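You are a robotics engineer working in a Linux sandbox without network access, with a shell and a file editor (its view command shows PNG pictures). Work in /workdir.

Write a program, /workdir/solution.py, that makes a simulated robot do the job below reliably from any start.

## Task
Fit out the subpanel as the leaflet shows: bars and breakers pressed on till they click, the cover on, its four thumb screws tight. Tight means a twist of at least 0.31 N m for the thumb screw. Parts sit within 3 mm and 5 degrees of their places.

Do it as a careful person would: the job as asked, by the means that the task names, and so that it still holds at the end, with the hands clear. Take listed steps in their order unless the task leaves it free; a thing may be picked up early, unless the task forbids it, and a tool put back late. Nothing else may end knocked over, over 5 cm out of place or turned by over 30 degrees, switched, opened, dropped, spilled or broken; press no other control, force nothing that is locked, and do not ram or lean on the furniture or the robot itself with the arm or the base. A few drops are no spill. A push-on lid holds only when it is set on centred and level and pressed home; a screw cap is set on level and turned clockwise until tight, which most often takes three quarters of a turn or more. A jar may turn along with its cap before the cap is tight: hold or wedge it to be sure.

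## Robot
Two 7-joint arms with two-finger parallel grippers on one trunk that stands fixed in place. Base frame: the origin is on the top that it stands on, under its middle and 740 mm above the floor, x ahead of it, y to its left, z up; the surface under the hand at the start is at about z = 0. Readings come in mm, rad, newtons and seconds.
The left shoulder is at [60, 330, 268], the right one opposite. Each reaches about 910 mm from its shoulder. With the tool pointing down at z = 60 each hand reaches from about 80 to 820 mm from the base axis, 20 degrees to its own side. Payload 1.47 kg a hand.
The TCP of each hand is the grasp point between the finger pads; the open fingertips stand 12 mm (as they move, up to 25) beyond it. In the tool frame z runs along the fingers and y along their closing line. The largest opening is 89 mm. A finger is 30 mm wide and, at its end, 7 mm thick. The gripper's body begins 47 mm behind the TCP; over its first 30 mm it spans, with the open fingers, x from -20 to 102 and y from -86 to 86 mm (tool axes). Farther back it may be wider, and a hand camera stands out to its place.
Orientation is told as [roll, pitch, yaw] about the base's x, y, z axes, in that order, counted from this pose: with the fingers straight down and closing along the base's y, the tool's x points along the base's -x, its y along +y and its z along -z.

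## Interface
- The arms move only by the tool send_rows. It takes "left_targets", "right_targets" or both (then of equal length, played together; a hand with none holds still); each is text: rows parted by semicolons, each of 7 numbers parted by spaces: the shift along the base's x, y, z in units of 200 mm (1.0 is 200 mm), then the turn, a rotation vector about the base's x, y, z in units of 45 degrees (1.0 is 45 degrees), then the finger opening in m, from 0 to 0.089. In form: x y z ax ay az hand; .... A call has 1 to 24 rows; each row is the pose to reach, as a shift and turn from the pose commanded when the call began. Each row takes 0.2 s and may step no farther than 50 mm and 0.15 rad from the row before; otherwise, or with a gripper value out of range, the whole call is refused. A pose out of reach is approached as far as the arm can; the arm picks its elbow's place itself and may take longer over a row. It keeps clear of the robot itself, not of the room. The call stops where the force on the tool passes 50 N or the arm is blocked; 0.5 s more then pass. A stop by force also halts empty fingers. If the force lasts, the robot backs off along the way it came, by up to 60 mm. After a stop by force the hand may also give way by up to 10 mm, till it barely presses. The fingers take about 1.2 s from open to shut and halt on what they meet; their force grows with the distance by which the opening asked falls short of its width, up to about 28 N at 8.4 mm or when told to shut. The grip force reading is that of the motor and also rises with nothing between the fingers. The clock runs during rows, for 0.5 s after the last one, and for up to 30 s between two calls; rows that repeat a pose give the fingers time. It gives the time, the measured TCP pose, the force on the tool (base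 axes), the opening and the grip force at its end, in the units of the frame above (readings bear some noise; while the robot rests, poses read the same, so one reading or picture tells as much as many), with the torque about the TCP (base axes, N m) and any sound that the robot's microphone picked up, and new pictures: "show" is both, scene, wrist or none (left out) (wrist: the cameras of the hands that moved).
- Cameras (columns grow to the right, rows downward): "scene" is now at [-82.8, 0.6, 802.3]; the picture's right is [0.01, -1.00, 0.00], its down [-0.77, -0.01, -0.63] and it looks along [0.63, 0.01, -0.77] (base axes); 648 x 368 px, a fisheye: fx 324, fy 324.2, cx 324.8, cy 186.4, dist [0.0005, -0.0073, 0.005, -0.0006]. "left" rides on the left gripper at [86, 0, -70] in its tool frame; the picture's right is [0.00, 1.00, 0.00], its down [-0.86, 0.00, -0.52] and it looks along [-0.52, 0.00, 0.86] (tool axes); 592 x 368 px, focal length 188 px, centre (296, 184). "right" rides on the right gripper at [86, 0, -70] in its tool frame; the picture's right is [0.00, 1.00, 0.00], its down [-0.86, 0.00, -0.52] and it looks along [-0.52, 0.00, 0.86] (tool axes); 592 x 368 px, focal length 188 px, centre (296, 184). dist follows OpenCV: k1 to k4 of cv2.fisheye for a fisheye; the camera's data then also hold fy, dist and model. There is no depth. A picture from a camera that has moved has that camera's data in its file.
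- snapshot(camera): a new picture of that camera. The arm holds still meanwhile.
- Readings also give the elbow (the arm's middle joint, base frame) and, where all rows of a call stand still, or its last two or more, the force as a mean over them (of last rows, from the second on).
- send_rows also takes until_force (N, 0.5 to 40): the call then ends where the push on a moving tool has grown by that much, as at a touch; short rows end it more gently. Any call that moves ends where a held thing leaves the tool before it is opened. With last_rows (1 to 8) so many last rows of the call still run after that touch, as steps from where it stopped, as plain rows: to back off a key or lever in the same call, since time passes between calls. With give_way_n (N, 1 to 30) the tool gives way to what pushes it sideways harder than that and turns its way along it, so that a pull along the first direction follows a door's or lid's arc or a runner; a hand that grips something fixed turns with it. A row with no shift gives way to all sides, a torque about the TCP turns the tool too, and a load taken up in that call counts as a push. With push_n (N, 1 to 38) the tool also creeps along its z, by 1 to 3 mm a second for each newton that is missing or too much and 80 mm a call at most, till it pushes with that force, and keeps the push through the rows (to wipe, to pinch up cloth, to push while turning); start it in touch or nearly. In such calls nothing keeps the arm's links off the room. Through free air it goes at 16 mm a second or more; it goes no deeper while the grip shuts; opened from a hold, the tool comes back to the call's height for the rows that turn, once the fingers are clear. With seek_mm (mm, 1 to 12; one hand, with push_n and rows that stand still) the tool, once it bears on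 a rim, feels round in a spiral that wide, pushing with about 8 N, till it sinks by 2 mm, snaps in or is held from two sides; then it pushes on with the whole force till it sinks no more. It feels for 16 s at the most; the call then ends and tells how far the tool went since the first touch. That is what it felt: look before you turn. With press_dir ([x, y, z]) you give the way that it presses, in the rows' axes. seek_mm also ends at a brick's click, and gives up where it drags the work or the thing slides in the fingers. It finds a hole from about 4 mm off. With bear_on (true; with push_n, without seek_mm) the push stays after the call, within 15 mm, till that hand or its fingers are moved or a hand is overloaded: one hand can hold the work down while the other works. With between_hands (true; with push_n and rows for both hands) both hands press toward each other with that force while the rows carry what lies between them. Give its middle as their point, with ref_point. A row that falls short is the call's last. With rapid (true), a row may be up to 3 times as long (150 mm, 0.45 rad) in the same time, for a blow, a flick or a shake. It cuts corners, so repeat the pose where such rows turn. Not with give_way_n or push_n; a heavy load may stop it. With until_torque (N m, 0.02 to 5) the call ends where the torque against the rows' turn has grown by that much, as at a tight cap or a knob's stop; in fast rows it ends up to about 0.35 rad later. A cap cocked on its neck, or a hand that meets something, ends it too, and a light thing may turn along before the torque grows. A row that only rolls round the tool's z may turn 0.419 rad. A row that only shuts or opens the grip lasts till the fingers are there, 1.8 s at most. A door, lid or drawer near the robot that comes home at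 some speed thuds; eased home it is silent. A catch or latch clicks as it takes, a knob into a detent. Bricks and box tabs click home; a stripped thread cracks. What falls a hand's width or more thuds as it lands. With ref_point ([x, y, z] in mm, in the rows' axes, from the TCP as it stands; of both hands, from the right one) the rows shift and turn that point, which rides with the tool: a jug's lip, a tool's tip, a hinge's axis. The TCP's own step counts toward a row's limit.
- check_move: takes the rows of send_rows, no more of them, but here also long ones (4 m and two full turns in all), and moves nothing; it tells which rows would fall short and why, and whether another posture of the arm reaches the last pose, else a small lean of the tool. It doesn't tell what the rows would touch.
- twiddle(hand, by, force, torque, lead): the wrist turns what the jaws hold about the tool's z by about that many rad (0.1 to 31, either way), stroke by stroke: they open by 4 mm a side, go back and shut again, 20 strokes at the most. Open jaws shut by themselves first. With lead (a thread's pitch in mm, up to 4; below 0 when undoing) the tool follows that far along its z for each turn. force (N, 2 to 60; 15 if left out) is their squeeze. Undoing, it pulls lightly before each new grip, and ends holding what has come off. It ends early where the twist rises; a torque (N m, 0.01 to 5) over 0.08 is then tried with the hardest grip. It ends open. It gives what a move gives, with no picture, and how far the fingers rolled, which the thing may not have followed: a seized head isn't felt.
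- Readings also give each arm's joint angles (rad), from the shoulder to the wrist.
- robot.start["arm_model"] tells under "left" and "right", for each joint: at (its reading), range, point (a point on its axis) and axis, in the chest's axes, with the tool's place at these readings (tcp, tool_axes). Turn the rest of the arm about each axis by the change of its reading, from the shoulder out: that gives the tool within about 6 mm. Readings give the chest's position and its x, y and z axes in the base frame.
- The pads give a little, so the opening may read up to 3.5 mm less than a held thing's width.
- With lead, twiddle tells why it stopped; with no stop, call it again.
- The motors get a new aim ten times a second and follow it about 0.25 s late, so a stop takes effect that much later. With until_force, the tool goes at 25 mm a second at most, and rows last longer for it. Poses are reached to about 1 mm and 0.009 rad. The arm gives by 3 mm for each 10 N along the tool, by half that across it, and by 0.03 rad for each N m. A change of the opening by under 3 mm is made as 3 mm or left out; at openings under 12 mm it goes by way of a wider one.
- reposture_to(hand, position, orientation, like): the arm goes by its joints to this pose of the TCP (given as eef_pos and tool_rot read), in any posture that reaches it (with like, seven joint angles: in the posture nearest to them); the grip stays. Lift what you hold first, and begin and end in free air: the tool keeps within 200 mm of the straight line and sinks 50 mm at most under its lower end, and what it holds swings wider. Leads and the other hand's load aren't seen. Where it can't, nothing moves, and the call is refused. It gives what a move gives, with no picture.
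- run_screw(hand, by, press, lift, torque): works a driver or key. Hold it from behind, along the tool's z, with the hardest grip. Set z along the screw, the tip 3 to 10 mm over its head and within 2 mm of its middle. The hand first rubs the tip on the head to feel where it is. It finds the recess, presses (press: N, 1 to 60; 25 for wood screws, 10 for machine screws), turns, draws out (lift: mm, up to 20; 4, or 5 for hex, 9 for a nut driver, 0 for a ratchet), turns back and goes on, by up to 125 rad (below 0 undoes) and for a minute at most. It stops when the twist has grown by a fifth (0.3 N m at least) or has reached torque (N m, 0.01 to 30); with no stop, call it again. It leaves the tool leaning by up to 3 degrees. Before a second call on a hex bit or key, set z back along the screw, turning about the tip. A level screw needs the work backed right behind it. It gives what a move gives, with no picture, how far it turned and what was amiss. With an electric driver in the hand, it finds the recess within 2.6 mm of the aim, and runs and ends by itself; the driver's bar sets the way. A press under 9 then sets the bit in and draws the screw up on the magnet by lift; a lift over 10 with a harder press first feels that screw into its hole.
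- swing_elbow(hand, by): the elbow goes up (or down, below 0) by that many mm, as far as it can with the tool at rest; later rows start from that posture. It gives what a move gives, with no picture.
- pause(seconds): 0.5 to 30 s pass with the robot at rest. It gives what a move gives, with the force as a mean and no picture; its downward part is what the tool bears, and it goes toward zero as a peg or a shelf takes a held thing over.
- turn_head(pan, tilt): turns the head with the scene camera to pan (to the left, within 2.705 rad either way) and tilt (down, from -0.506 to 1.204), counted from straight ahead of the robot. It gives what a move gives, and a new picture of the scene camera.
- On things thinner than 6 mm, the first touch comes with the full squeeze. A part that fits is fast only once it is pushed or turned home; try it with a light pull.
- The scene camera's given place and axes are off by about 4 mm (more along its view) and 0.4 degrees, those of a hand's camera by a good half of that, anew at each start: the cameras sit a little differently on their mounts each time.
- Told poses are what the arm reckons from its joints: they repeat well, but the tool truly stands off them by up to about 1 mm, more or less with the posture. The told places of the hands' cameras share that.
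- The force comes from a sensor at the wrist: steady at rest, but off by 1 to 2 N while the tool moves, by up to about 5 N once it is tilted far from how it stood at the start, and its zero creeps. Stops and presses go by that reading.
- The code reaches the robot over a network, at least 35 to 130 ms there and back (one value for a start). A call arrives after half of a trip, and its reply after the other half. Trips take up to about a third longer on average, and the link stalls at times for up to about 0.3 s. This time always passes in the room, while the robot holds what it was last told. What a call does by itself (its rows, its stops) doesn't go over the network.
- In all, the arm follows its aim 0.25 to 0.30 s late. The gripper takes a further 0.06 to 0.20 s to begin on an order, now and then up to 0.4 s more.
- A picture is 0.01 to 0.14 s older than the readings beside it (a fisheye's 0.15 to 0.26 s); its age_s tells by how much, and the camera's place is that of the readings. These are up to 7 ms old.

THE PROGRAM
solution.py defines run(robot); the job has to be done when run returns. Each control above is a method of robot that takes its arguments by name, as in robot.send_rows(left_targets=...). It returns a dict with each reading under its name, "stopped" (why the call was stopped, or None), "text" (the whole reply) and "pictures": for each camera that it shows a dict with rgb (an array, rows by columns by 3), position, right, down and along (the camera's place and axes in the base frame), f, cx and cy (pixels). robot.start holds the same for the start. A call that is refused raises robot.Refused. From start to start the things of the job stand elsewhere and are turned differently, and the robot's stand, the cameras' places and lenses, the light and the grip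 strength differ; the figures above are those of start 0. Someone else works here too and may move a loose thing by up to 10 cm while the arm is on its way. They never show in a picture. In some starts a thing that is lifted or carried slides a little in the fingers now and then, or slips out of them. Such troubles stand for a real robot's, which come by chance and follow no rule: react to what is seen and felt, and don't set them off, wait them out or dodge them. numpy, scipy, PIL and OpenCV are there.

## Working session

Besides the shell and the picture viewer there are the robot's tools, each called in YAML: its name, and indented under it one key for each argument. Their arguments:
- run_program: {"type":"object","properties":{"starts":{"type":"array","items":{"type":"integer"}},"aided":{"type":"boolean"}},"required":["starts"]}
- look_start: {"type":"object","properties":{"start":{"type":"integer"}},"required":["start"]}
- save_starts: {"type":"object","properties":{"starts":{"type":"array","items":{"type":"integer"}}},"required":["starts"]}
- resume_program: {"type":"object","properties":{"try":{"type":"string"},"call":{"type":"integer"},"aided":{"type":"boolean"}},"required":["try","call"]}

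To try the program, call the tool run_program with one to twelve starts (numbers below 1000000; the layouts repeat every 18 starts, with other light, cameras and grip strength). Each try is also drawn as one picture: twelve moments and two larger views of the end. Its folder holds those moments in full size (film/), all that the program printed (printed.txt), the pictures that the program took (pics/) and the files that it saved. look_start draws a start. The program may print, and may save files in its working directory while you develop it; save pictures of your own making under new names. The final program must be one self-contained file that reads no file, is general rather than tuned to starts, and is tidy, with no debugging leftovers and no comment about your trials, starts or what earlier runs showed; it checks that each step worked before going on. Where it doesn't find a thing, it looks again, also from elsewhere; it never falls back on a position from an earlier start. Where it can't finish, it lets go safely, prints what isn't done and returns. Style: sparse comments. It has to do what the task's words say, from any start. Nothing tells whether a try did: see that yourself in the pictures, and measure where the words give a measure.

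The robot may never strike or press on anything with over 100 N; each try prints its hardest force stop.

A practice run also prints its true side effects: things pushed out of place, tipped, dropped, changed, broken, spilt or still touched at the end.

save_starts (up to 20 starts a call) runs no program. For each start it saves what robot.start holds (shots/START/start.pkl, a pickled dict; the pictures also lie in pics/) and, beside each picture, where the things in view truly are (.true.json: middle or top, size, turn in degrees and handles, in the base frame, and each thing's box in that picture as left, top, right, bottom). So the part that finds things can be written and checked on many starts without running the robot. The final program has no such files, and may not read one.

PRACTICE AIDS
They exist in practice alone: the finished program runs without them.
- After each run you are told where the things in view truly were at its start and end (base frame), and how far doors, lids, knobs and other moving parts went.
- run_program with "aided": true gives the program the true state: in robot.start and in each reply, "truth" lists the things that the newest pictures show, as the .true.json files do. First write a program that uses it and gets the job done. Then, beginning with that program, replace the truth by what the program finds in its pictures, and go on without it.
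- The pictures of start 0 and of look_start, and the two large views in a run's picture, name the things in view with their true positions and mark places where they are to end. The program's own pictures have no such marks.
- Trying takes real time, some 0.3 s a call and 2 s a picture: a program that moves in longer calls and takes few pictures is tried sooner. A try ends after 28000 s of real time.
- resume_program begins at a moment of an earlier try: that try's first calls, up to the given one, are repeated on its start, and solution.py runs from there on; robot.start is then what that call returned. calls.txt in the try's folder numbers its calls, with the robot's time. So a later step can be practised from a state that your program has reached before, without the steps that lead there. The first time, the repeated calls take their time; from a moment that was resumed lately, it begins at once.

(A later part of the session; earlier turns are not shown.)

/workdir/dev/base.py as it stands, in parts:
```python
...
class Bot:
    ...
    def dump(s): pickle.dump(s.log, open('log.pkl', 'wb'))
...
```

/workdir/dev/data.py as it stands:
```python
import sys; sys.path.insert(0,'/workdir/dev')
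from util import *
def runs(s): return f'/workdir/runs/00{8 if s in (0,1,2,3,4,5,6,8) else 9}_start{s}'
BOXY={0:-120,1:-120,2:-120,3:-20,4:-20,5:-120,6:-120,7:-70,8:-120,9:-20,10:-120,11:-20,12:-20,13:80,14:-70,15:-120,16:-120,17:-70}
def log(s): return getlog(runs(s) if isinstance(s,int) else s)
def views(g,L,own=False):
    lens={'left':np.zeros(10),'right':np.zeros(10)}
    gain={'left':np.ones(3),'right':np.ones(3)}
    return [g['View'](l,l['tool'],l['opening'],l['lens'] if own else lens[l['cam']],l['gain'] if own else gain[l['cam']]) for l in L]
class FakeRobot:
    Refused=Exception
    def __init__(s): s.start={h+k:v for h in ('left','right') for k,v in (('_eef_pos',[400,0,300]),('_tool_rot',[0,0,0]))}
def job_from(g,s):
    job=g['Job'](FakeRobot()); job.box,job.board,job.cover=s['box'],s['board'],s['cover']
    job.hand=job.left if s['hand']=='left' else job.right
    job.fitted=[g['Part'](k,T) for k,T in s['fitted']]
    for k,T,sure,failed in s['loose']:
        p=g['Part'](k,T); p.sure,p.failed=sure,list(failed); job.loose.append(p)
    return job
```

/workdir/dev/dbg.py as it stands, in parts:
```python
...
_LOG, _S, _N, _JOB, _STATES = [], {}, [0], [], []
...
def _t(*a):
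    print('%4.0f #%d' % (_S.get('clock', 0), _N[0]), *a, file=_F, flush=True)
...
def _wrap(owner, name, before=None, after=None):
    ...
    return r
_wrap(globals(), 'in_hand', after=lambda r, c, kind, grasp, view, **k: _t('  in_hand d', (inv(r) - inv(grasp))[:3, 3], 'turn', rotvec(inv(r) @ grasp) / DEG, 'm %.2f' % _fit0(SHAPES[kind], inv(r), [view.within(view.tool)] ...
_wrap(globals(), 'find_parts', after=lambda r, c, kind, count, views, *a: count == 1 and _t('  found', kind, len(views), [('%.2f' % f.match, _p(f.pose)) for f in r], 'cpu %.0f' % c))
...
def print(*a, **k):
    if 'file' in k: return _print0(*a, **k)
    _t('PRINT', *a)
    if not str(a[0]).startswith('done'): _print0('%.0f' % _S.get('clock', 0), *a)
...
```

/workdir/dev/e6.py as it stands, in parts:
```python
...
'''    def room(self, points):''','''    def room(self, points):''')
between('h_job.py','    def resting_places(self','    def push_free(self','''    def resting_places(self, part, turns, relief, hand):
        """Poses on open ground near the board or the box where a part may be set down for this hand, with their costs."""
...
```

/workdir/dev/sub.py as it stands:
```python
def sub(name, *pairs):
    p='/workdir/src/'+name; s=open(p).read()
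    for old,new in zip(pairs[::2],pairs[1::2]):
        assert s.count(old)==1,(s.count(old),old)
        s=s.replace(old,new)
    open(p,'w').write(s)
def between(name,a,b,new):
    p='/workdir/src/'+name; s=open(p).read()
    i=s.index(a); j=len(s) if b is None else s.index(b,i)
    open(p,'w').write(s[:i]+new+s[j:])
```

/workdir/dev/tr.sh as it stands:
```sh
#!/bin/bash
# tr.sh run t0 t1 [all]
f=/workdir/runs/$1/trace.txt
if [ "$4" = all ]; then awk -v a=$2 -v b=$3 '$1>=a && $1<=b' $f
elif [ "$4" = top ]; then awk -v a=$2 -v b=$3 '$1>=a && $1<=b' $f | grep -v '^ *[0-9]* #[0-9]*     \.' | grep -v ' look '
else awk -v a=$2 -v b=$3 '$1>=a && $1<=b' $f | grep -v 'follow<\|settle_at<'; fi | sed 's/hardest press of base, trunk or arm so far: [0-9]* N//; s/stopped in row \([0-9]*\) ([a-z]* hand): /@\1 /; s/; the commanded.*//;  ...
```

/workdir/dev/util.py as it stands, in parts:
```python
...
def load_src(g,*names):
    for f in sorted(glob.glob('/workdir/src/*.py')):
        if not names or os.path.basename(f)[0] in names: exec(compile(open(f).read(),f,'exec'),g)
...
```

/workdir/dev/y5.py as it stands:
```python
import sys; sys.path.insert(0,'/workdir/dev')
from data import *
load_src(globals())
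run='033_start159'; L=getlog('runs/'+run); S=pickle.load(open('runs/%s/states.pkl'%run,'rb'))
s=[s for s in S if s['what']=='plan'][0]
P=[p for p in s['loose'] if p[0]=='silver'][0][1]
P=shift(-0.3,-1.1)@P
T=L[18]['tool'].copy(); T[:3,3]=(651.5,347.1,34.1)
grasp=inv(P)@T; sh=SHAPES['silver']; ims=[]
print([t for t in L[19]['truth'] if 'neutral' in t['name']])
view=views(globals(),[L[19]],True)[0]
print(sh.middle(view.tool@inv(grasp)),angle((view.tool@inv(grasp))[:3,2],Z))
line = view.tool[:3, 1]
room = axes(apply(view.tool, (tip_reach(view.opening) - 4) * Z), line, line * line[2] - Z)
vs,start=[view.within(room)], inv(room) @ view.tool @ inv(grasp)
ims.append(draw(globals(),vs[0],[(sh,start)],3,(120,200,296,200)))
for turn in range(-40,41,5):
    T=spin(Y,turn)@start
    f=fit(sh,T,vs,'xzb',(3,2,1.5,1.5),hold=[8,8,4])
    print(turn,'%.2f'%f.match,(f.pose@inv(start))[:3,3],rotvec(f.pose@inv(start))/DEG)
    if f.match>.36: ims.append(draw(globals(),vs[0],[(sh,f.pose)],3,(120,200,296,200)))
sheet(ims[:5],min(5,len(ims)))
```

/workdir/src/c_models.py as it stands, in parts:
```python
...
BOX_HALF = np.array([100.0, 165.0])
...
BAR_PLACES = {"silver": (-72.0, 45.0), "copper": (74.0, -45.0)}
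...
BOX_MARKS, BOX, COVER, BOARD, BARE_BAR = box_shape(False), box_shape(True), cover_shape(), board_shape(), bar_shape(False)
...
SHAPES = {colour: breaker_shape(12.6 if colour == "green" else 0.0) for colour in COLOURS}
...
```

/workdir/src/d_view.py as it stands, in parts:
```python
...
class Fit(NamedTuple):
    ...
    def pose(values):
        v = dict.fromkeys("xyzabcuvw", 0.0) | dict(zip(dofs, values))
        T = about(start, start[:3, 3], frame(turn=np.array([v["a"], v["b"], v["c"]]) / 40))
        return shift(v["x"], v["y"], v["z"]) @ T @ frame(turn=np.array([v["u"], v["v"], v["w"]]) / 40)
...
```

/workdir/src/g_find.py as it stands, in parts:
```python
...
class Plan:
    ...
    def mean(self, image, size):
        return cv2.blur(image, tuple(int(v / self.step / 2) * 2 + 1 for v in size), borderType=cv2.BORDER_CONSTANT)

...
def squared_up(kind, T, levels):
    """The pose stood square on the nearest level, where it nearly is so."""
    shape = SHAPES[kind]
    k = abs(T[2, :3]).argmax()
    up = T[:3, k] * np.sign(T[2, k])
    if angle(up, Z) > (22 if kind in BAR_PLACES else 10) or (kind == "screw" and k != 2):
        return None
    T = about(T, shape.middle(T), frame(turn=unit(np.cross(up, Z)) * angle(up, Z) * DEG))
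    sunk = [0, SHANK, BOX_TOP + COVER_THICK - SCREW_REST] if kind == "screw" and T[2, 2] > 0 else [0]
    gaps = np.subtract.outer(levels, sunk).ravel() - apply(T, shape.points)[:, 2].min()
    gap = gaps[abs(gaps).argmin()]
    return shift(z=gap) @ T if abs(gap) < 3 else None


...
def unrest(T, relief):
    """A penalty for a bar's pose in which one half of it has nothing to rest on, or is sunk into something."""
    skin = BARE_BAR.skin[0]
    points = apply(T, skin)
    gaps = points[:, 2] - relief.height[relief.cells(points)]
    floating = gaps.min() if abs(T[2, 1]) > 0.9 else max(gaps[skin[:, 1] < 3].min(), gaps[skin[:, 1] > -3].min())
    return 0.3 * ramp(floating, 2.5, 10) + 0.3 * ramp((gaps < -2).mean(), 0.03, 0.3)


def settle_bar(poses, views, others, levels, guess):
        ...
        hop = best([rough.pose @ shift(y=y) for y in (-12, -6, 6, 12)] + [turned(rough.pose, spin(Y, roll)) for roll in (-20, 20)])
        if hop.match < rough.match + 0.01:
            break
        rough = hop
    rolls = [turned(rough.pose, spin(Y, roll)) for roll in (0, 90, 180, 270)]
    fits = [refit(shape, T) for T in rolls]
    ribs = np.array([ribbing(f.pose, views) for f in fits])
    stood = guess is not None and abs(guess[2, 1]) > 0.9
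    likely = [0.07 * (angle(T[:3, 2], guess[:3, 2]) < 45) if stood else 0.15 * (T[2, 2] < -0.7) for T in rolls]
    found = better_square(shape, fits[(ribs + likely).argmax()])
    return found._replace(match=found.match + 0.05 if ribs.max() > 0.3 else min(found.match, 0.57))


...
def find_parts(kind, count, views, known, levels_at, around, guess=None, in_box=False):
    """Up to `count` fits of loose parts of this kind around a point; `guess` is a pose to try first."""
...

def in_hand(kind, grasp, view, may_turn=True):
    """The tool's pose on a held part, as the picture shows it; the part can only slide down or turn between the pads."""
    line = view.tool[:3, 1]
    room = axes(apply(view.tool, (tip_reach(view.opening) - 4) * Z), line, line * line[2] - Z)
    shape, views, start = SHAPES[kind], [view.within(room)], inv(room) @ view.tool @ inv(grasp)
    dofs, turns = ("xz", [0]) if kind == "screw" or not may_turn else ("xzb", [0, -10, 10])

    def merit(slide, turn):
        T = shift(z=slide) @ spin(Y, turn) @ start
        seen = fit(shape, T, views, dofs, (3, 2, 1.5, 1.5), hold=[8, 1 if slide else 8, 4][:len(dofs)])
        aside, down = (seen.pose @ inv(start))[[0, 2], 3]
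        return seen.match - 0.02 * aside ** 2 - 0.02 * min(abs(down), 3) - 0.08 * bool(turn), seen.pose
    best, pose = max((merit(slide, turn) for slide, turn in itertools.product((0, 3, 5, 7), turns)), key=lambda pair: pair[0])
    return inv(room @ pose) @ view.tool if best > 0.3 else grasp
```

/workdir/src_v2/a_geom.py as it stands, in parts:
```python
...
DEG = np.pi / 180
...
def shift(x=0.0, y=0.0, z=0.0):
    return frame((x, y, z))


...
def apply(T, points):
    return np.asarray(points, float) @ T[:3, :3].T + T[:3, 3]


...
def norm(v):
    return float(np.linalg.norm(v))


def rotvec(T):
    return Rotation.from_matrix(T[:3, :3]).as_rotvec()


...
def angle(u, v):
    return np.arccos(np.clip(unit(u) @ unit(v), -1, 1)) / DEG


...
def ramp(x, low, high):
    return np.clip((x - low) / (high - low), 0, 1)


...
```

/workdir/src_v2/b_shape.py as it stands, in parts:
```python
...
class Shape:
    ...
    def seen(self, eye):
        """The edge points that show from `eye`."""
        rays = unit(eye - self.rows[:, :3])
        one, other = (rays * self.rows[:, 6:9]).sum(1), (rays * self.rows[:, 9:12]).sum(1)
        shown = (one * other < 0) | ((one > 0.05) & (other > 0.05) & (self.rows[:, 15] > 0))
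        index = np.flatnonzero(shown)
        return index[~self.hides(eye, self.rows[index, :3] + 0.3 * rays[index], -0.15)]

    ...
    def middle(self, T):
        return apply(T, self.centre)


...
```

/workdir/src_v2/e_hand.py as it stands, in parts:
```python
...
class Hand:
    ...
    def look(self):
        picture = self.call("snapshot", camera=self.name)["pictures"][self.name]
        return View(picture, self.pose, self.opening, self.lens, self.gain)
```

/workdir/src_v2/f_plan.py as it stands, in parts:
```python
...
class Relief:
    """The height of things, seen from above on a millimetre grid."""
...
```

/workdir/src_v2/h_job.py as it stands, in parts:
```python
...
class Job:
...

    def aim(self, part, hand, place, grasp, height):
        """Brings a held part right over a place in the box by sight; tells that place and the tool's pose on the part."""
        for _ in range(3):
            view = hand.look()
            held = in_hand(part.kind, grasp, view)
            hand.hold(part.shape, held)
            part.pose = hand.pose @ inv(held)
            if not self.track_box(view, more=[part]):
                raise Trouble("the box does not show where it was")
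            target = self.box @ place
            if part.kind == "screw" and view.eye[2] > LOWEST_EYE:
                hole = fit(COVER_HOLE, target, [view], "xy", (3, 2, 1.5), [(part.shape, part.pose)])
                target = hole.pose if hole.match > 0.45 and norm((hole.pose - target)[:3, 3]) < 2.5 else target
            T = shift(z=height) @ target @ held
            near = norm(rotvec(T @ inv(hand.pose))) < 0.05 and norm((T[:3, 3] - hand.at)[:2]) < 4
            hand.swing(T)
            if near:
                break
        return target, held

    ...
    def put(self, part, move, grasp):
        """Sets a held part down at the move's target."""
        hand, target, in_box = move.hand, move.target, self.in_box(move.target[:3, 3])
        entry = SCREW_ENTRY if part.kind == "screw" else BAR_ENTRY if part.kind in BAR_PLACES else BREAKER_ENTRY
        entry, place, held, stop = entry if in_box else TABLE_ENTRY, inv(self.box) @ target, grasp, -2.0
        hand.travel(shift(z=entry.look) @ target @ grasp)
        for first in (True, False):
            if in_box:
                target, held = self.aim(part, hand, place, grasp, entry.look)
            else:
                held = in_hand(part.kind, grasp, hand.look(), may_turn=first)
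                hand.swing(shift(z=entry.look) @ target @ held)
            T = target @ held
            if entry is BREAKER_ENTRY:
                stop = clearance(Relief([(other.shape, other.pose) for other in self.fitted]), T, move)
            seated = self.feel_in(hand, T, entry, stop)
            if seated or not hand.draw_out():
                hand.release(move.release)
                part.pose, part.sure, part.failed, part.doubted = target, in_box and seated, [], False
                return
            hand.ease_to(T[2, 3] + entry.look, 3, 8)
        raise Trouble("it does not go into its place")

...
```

View /workdir/v/m.png

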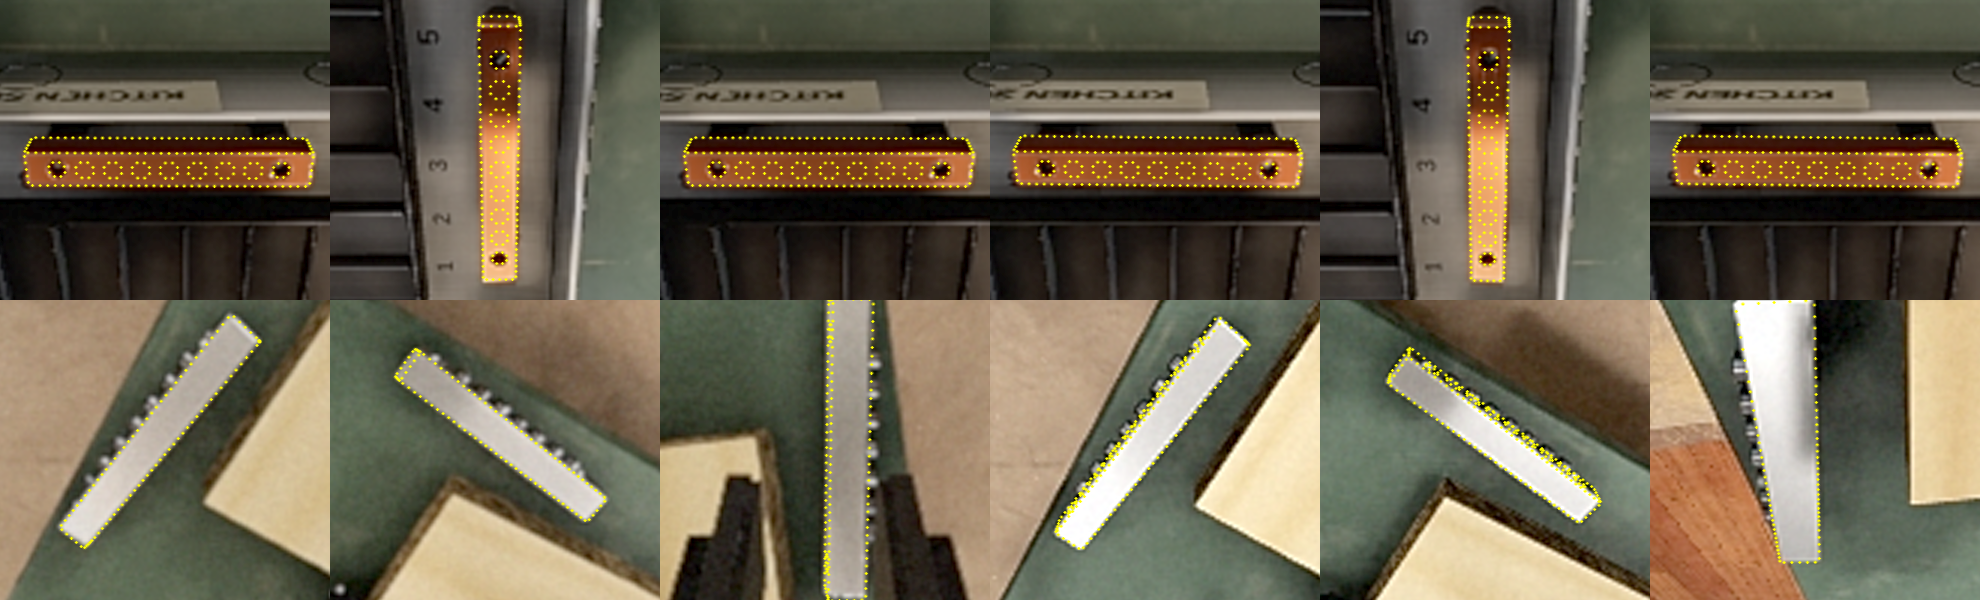

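```bash
cd /workdir && cat v/flat.txt | tail -3; cat > dev/y6.py <<'E'
import sys,time; sys.path.insert(0,'/workdir/dev')
from data import *
load_src(globals())
cases=pickle.load(open('v/bars.pkl','rb')); out=[]
r0=ribbing; seen=[]
def ribbing(T,views):
    v=r0(T,views); seen.append((T,v)); return v
for c in cases[int(sys.argv[1])::2]:
    t,s=c['truth'],c['s']
    for l in c['ls']:
        if l['rgb'].ndim<3: l['rgb']=cv2.imdecode(l['rgb'],1)
    V=views(globals(),c['ls'],True); sh=SHAPES[s['kind']]
    known=[(BOX,s['box']),(BOARD,s['board'])]+[(SHAPES[k],T) for k,T in s['fitted']]+[(SHAPES[p[0]],p[1]) for p in s['loose']]
    inb=bool((abs(apply(inv(s['box']),s['point'])[:2])<BOX_HALF+40).all())
    seen.clear()
    r=find_parts(s['kind'],1,V[:2],known,Relief(known).levels,s['point'],s['guess'],inb)
    if not r: continue
    for k in range(0,len(seen),4):
        g=seen[k:k+4]
        if norm(sh.middle(g[0][0])-sh.middle(r[0].pose))<4:
            out.append((c['run'],int(c['t']),t['tilt'],t['foot_top_z'],[(int(angle(T[:3,2],Z)),round(float(v),2)) for T,v in sorted(g,key=lambda p:-p[1])])); break
pickle.dump(out,open('v/ribs%s.pkl'%sys.argv[1],'wb'))
E
python3 dev/y6.py 0 & python3 dev/y6.py 1; wait; python3 - <<'E'
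import pickle
o=pickle.load(open('/workdir/v/ribs0.pkl','rb'))+pickle.load(open('/workdir/v/ribs1.pkl','rb'))
o.sort(key=lambda x:x[4][0][1])
for x in o[:24]: print(x)
E
```

```text
029_start110 180 2 0.66 d [-0.43 -0.34  1.44] yaw 0 tilt 6 (0) z 31 46 [31.0, 43.0] cpu 0.8 BAD
029_start122 105 2 0.90 d [-0.62 -2.03  1.79] yaw -0 tilt 16 (90) z -1 17 [0.0, 12.0] cpu 1.0 BAD
029_start122 271 2 0.74 d [ 0.58 -0.96  3.32] yaw -0 tilt -21 (90) z 1 17 [0.0, 12.0] cpu 1.2 BAD
('028_start100', 573, 180, [30.0, 42.0], [(1, 0.11), (88, 0.06), (91, 0.05), (178, 0.0)])
('028_start100', 607, 180, [30.0, 42.0], [(86, 0.12), (3, 0.11), (93, 0.04), (176, 0.0)])
('028_start100', 557, 180, [30.0, 42.0], [(89, 0.12), (1, 0.11), (89, 0.05), (178, 0.0)])
('028_start100', 624, 180, [30.0, 42.0], [(1, 0.12), (88, 0.11), (91, 0.04), (178, 0.0)])
('028_start100', 657, 180, [30.0, 42.0], [(89, 0.13), (0, 0.1), (90, 0.05), (179, 0.0)])
('028_start100', 639, 180, [30.0, 42.0], [(0, 0.19), (90, 0.1), (89, 0.03), (179, 0.0)])
('028_start100', 590, 180, [30.0, 42.0], [(1, 0.19), (88, 0.08), (91, 0.06), (178, 0.0)])
('028_start106', 149, 90, [0.0, 12.0], [(82, 0.21), (97, 0.09), (8, 0.07), (171, 0.0)])
('028_start100', 407, 90, [0.0, 92.0], [(89, 0.22), (90, 0.19), (89, 0.05), (90, 0.04)])
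('029_start122', 271, 90, [0.0, 12.0], [(68, 0.32), (21, 0.04), (111, 0.03), (158, 0.0)])
('030_start142', 298, 90, [0.0, 92.0], [(89, 0.37), (89, 0.06), (90, 0.03), (90, 0.02)])
('028_start106', 441, 90, [0.0, 92.0], [(90, 0.42), (89, 0.04), (89, 0.03), (90, 0.01)])
('030_start124', 232, 0, [31.0, 43.0], [(1, 0.45), (92, 0.04), (87, 0.03), (178, 0.0)])
('029_start118', 189, 0, [0.0, 12.0], [(2, 0.46), (92, 0.13), (86, 0.04), (177, 0.0)])
('030_start118', 190, 0, [0.0, 12.0], [(2, 0.47), (85, 0.08), (93, 0.07), (178, 0.0)])
('029_start118', 120, 0, [0.0, 12.0], [(2, 0.47), (92, 0.16), (86, 0.11), (177, 0.0)])
('029_start110', 82, 90, [0.0, 12.0], [(91, 0.48), (87, 0.04), (2, 0.01), (177, 0.0)])
('028_start100', 318, 90, [0.0, 12.0], [(82, 0.49), (6, 0.1), (96, 0.02), (173, 0.0)])
('030_start118', 120, 0, [0.0, 12.0], [(2, 0.49), (85, 0.09), (94, 0.08), (178, 0.0)])
('029_start110', 137, 90, [0.0, 92.0], [(90, 0.5), (89, 0.06), (89, 0.05), (90, 0.04)])
('033_start140', 216, 90, [0.0, 92.0], [(89, 0.5), (89, 0.04), (90, 0.04), (90, 0.02)])
('028_start100', 116, 0, [0.0, 12.0], [(3, 0.51), (93, 0.12), (85, 0.07), (176, 0.0)])
('029_start122', 332, 90, [0.0, 92.0], [(90, 0.53), (89, 0.05), (90, 0.03), (89, 0.02)])
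('028_start100', 160, 0, [0.0, 12.0], [(2, 0.55), (93, 0.1), (87, 0.05), (177, 0.0)])
```

```bash
cd /workdir && python3 - <<'E'
import sys; sys.path.insert(0,'dev')
from sub import *
sub('g_find.py','''if stood else 0.15 * (T[2, 2] < -0.7) for T in rolls]''','''if stood else -0.15 * round(T[2, 2]) for T in rolls]''',
'''    """A penalty for a bar's pose in which one half of it has nothing to rest on, or is sunk into something."""''','''    """A penalty for a bar's pose in which half of it rests on nothing, is sunk into something or balances on an edge."""''',
'''    return 0.3 * ramp(floating, 2.5, 10) + 0.3 * ramp((gaps < -2).mean(), 0.03, 0.3)
''','''    balancing = ramp(abs(T[2, 0] * T[2, 2]), 0.08, 0.25) * ramp(abs(T[2, 1]), 0.12, 0.06)
    return 0.3 * (ramp(floating, 2.5, 10) + ramp((gaps < -2).mean(), 0.03, 0.3) + balancing)
''')
sub('g_find.py','''    dofs, turns = ("xz", [0]) if kind == "screw" or not may_turn else ("xzb", [0, -10, 10])
''','''    dofs, turns = ("yxz", [0]) if kind == "screw" or not may_turn else ("yxzb", [0, -10, 10])
''','''hold=[8, 1 if slide else 8, 4][:len(dofs)])
        aside, down = (seen.pose @ inv(start))[[0, 2], 3]
        return seen.match - 0.02 * aside ** 2 - 0.02 * min(abs(down), 3) - 0.08 * bool(turn), seen.pose
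''','''hold=[20, 8, 1 if slide else 8, 4][:len(dofs)])
        aside, across, down = (seen.pose @ inv(start))[:3, 3]
        return seen.match - 0.02 * (aside ** 2 + across ** 2 + min(abs(down), 3)) - 0.08 * bool(turn), shift(y=-across) @ seen.pose
''')
sub('h_job.py','def aim(self, part, hand, place, grasp, height):','def aim(self, part, hand, place, grasp, height, may_turn):','held = in_hand(part.kind, grasp, view)','held = in_hand(part.kind, grasp, view, may_turn)',
'self.aim(part, hand, place, grasp, entry.look)','self.aim(part, hand, place, grasp, entry.look, first)','held = in_hand(part.kind, grasp, hand.look(), may_turn=first)','held = in_hand(part.kind, grasp, hand.look(), first)')
sub('g_find.py','def in_hand(kind, grasp, view, may_turn=True):','def in_hand(kind, grasp, view, may_turn):')
E
python3 - <<'E'
p='/workdir/dev/dbg.py'; s=open(p).read()
s=s.replace("_wrap(globals(), 'in_hand', after=lambda r, c, kind, grasp, view, **k: _t(","_wrap(globals(), 'in_hand', before=lambda kind, grasp, view, turn: _STATES.append(dict(what='in_hand', kind=kind, grasp=grasp, turn=turn, look=len(_LOG) - 1)), after=lambda r, c, kind, grasp, view, turn: _t(")
open(p,'w').write(s)
E
(python3 dev/y3.py flat > v/flat.txt &) ; python3 dev/y3.py tilted | tail -19 | grep -E "BAD|cases|NONE"; cat >> dev/y5.py <<'E'
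for k in (19,21,22):
    view=views(globals(),[L[k]],True)[0]
    r=in_hand('silver',grasp,view,True); print((inv(r)-inv(grasp))[:3,3],rotvec(inv(r)@grasp)/DEG)
E
python3 dev/y5.py | tail -3; sleep 200; cat v/flat.txt
```

```text
18 cases 0 bad
[-0.41 -0.   -0.41] [ 0.   -0.89  0.  ]
[-0.36  0.   -0.3 ] [-0.   -0.66 -0.  ]
[-0.36  0.   -0.44] [-0.   -0.76  0.  ]
029_start110 180 2 0.61 d [-0.43 -0.34  1.44] yaw 0 tilt 6 (0) z 31 46 [31.0, 43.0] cpu 0.9 BAD
033_start140 122 2 0.68 d [-0.71 -0.4   3.16] yaw 1 tilt 13 (90) z -1 19 [0.0, 12.0] cpu 0.7 BAD
```

```bash
cd /workdir && sleep 20; cat v/flat.txt; cat > dev/y7.py <<'E'
import sys,time; sys.path.insert(0,'/workdir/dev')
from data import *
load_src(globals())
cases=pickle.load(open('v/bars.pkl','rb'))
f0=fit
def fit(shape,start,views,dofs='xyzabc',*a,**k):
    r=f0(shape,start,views,dofs,*a,**k)
    if sys._getframe(1).f_code.co_name=='refit': print('bare' if shape is BARE_BAR else 'full',dofs,'%.2f un %.2f'%(r.match,unrest(r.pose,R)),shape.middle(r.pose)-t['centre'],r.pose[2,:3])
    return r
for c in cases:
    if (c['run'][:3]+c['run'][9:],int(c['t']))!=eval(sys.argv[1]): continue
    t,s=c['truth'],c['s']
    for l in c['ls']:
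        if l['rgb'].ndim<3: l['rgb']=cv2.imdecode(l['rgb'],1)
    V=views(globals(),c['ls'],True); sh=SHAPES[s['kind']]
    known=[(BOX,s['box']),(BOARD,s['board'])]+[(SHAPES[k],T) for k,T in s['fitted']]+[(SHAPES[p[0]],p[1]) for p in s['loose']]
    R=Relief(known)
    r=find_parts(s['kind'],1,V[:2],known,R.levels,s['point'],s['guess'],False)
E
python3 dev/y7.py "('033140',122)"
```

```text
029_start110 180 2 0.61 d [-0.43 -0.34  1.44] yaw 0 tilt 6 (0) z 31 46 [31.0, 43.0] cpu 0.9 BAD
033_start140 122 2 0.68 d [-0.71 -0.4   3.16] yaw 1 tilt 13 (90) z -1 19 [0.0, 12.0] cpu 0.7 BAD
168 cases 2 bad
bare xyzabc 0.60 un 0.30 [ 2.51 -3.14 17.59] [-0.21  0.41  0.89]
bare xyzabc 0.53 un 0.30 [ 4.52  2.35 20.24] [-0.12 -0.46  0.88]
bare xyzabc 0.68 un 0.23 [0.27 4.33 4.28] [-0.97 -0.07 -0.22]
bare xyzabc 0.82 un 0.09 [-0.07 -0.54  5.44] [-0.22 -0.12  0.97]
bare xyzabc 0.60 un 0.26 [ 1.02 11.51  3.36] [-0.23 -0.01  0.97]
bare xyzabc 0.32 un 0.30 [-10.54  20.31   3.05] [-0.95  0.02 -0.31]
bare xyzabc 0.58 un 0.23 [ -1.65 -10.37   4.82] [-0.23 -0.08  0.97]
bare xyzabc 0.58 un 0.21 [-1.08 -5.15  4.21] [-0.23 -0.08  0.97]
bare xyzabc 0.70 un 0.10 [0.25 4.61 4.1 ] [-0.23 -0.1   0.97]
bare xyzabc 0.60 un 0.20 [ 0.89 10.98  3.15] [-0.23 -0.07  0.97]
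bare xyzabc 0.78 un 0.11 [-0.31 -0.37  2.96] [-0.16 -0.07  0.98]
bare xyzabc 0.87 un 0.27 [-0.74 -0.5   3.  ] [-0.24 -0.06  0.97]
full xyzabc 0.65 un 0.21 [-0.69 -0.4   3.13] [-0.23 -0.07  0.97]
full xyzabc 0.86 un 0.23 [-0.71 -0.4   3.16] [-0.97 -0.07 -0.23]
full xyzabc 0.77 un 0.21 [-0.7  -0.41  3.12] [ 0.23 -0.07 -0.97]
full xyzabc 0.86 un 0.21 [-0.67 -0.42  3.33] [ 0.97 -0.07  0.23]
```

```bash
cd /workdir && python3 - <<'E'
import sys; sys.path.insert(0,'dev')
from sub import *
sub('g_find.py','''if abs(gap) < 3 else None''','''if abs(gap) < (7 if kind in BAR_PLACES else 3) else None''')
E
(python3 dev/y3.py flat > v/flat.txt &) ; python3 dev/y3.py tilted | tail -19 | grep -E "BAD|cases|NONE"; cat dev/x5.py; sleep 200; cat v/flat.txt
```

```text
18 cases 0 bad
# survey regression: x5.py exposure [starts]
import sys,os; sys.path.insert(0,'/workdir/dev')
from data import *
from multiprocessing import Pool
load_src(globals())
exec(os.environ.get('PATCH',''))
D=pickle.load(open('v/surv.pkl','rb')); K=float(sys.argv[1])
NAME=dict(screw='thumb',copper='ground',silver='neutral',green='double')
def one(d):
    job=Job(FakeRobot()); s=d['s']; L=[dict(l) for l in d['L'] if l['cam']=='left']
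    for l in L: l['rgb']=(cv2.imdecode(l['rgb'],1)*K).clip(0,255).astype(np.uint8)
    h=job.left; h.lens[:]=s['lens'][0]
    V=[View(l,l['tool'],l['opening'],h.lens,h.gain) for l in L]
    lens=h.lens.copy(); h.lens[:]=0; box=find_box(V[0]); h.lens[:]=lens
    out='' if box is not None and abs(box-s['box']).max()<12 and abs(box-s['box'])[:3,:3].max()<.1 else ' BOX'
    job.box=s['box']
    cal=[v for v,l in zip(V,L) if 'calibrate' in l['tag']]
    balance(cal if 'views' in balance.__code__.co_varnames[:1] else cal[0],job.box)
    sv=[v for v,l in zip(V,L) if 'survey' in l['tag']]
    job.board=find_board([v for v,l in zip(V,L) if l['tag']=='view_from<prepare'],job.known())
    true=s['board'] if d['st']!=124 else shift(529,199.4)@spin(Z,-3.2)
    if job.board is None or norm((job.board-true)[:3,3])>6: out+=' BOARD%s'%(None if job.board is None else job.board[:2,3].round())
    if job.board is None: return d['st'],out
    if len(sys.argv)>3: return d['st'],out
    it=iter(sv); job.view_from=lambda *a:next(it)
    job.survey()
    tr=[(t['name'],np.array(t['centre'])) for l in L if 'survey' in l['tag'] for t in l['truth']]
    for p in job.loose:
        e=min([norm(p.middle-c) for n,c in tr if n.startswith(NAME[p.kind]) ] if p.kind in NAME else [norm(p.middle-c) for n,c in tr if 'breaker' in n],default=99)
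        if e>8: out+=' !%s%s'%(p.kind,p.middle.round().astype(int))
    out+=''.join(' -%s'%k*job.missing(k) for k in COUNTS)
    return d['st'],out
if __name__=='__main__':
    sel=eval(sys.argv[2]) if len(sys.argv)>2 else None
    with Pool(2) as p: R=p.map(one,[d for d in D if not sel or d['st'] in sel],1)
    print(K,len(R),' | '.join('%d%s'%r for r in R if r[1]))
029_start110 180 2 0.61 d [-0.43 -0.34  1.44] yaw 0 tilt 6 (0) z 31 46 [31.0, 43.0] cpu 0.8 BAD
```

```bash
cd /workdir && for r in 156 153 160; do grep -h "PRINT" runs/033_start$r/trace.txt | grep -v done | cut -c1-150; done; dev/tr.sh 033_start156 1300 1345 all | cut -c1-220
```

```text
 190 #103 PRINT copper: it does not go into its place; trying again
1331 #597 PRINT screw: the left arm met something; trying again
1385 #625 PRINT screw: it sticks where it is; trying again
 306 #159 PRINT green: the fingers met something; trying again
 178 #69 PRINT silver: the fingers met something; trying again
1189 #551 PRINT screw: the fingers met something; trying again
1224 #573 PRINT screw: it sticks where it is; trying again
1302 #589  l tighten [581.7 127.6 91.2] ln [0 0] yaw 70 F [0.1 0.1 0.2] op 37.7 fingers rolled: 9.407 strokes: 4 J [ 5 28 18 105 -11 50 -82]
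1303 #590  l grip<tighten [581.7 127.7 91.2] ln [0 0] yaw 70 F [0.2 0.2 0.2] op 37.7 J [ 5 28 18 105 -11 50 -82]
1304 #591  l rise<tighten [581.2 128.4 129.2] ln [0 0] yaw 70 F [0.1 0.3 0.2] op 37.7 J [ 5 24 19 103 -10 55 -83]
1305 #592  l travel<tighten [581.5 128.5 146.1] ln [0 0] yaw 69 F [0.3 0 0.2] op 37.7 J [ 4 23 19 102 -9 57 -83]
1307 #593  l swing<travel<tighten [581.6 128.1 146 ] ln [0 0] yaw 69 F [0.2 0.4 0.1] op 37.7 J [ 38 23 -20 102 9 57 -95]
1311 #594  l swing<travel<tighten [581.8 127.8 128.3] ln [ 0 0] yaw -111 F [0.3 0.3 0.3] op 37.7 J [ 41 25 -22 103 11 54 83]
1316 #595  l ease_to<tighten [582 128.2 90.4] ln [0 0] yaw -111 F [0.4 0.1 0.1] op 37.7 J [ 40 28 -21 105 13 49 81]
1330 #596  l tighten [576.4 125.3 88 ] ln [0 0] yaw -52 F [ 0.2 0.4 -0.1] T [-50 30 -10] op 37.7 the left upper arm leant on something, up to 42 N stopped: the arm was blocked (upper arm on 
1331 #597  l tighten [576.5 125 88 ] ln [0 0] yaw -52 F [ 0.2 0.1 -0.2] op 37.7 left hand out of reach, approached as far as the arm can: row 1 J [ -35 56 73 103 -58 69 -175]
1331 #597 PRINT screw: the left arm met something; trying again
1331 #597 LET GO
1332 #598  l rise<let_go [576.6 125.7 128.3] ln [0 0] yaw -52 F [0.2 0.2 0.2] op 37.7 J [ -37 57 80 101 -58 76 -175]
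1334 #599  l travel<view_from<refind_box [575.9 125.5 263.8] ln [0 0] yaw -52 F [ 0.1 0.2 -0.1] op 37.7 J [ -35 60 98 87 -60 99 -175]
1341 #600  l swing<travel<view_from<refind_box [575.8 125.6 263.5] ln [0 0] yaw -52 F [ 0.1 -0.1 0.1] op 37.7 J [ 39 17 -20 91 6 73 145]
1344 #601  l swing<travel<view_from<refind_box [479.1 -21.2 239.5] ln [0 0] yaw 180 F [0.5 0.2 0.2] op 37.7 J [ 57 15 -20 97 5 69 36]
```

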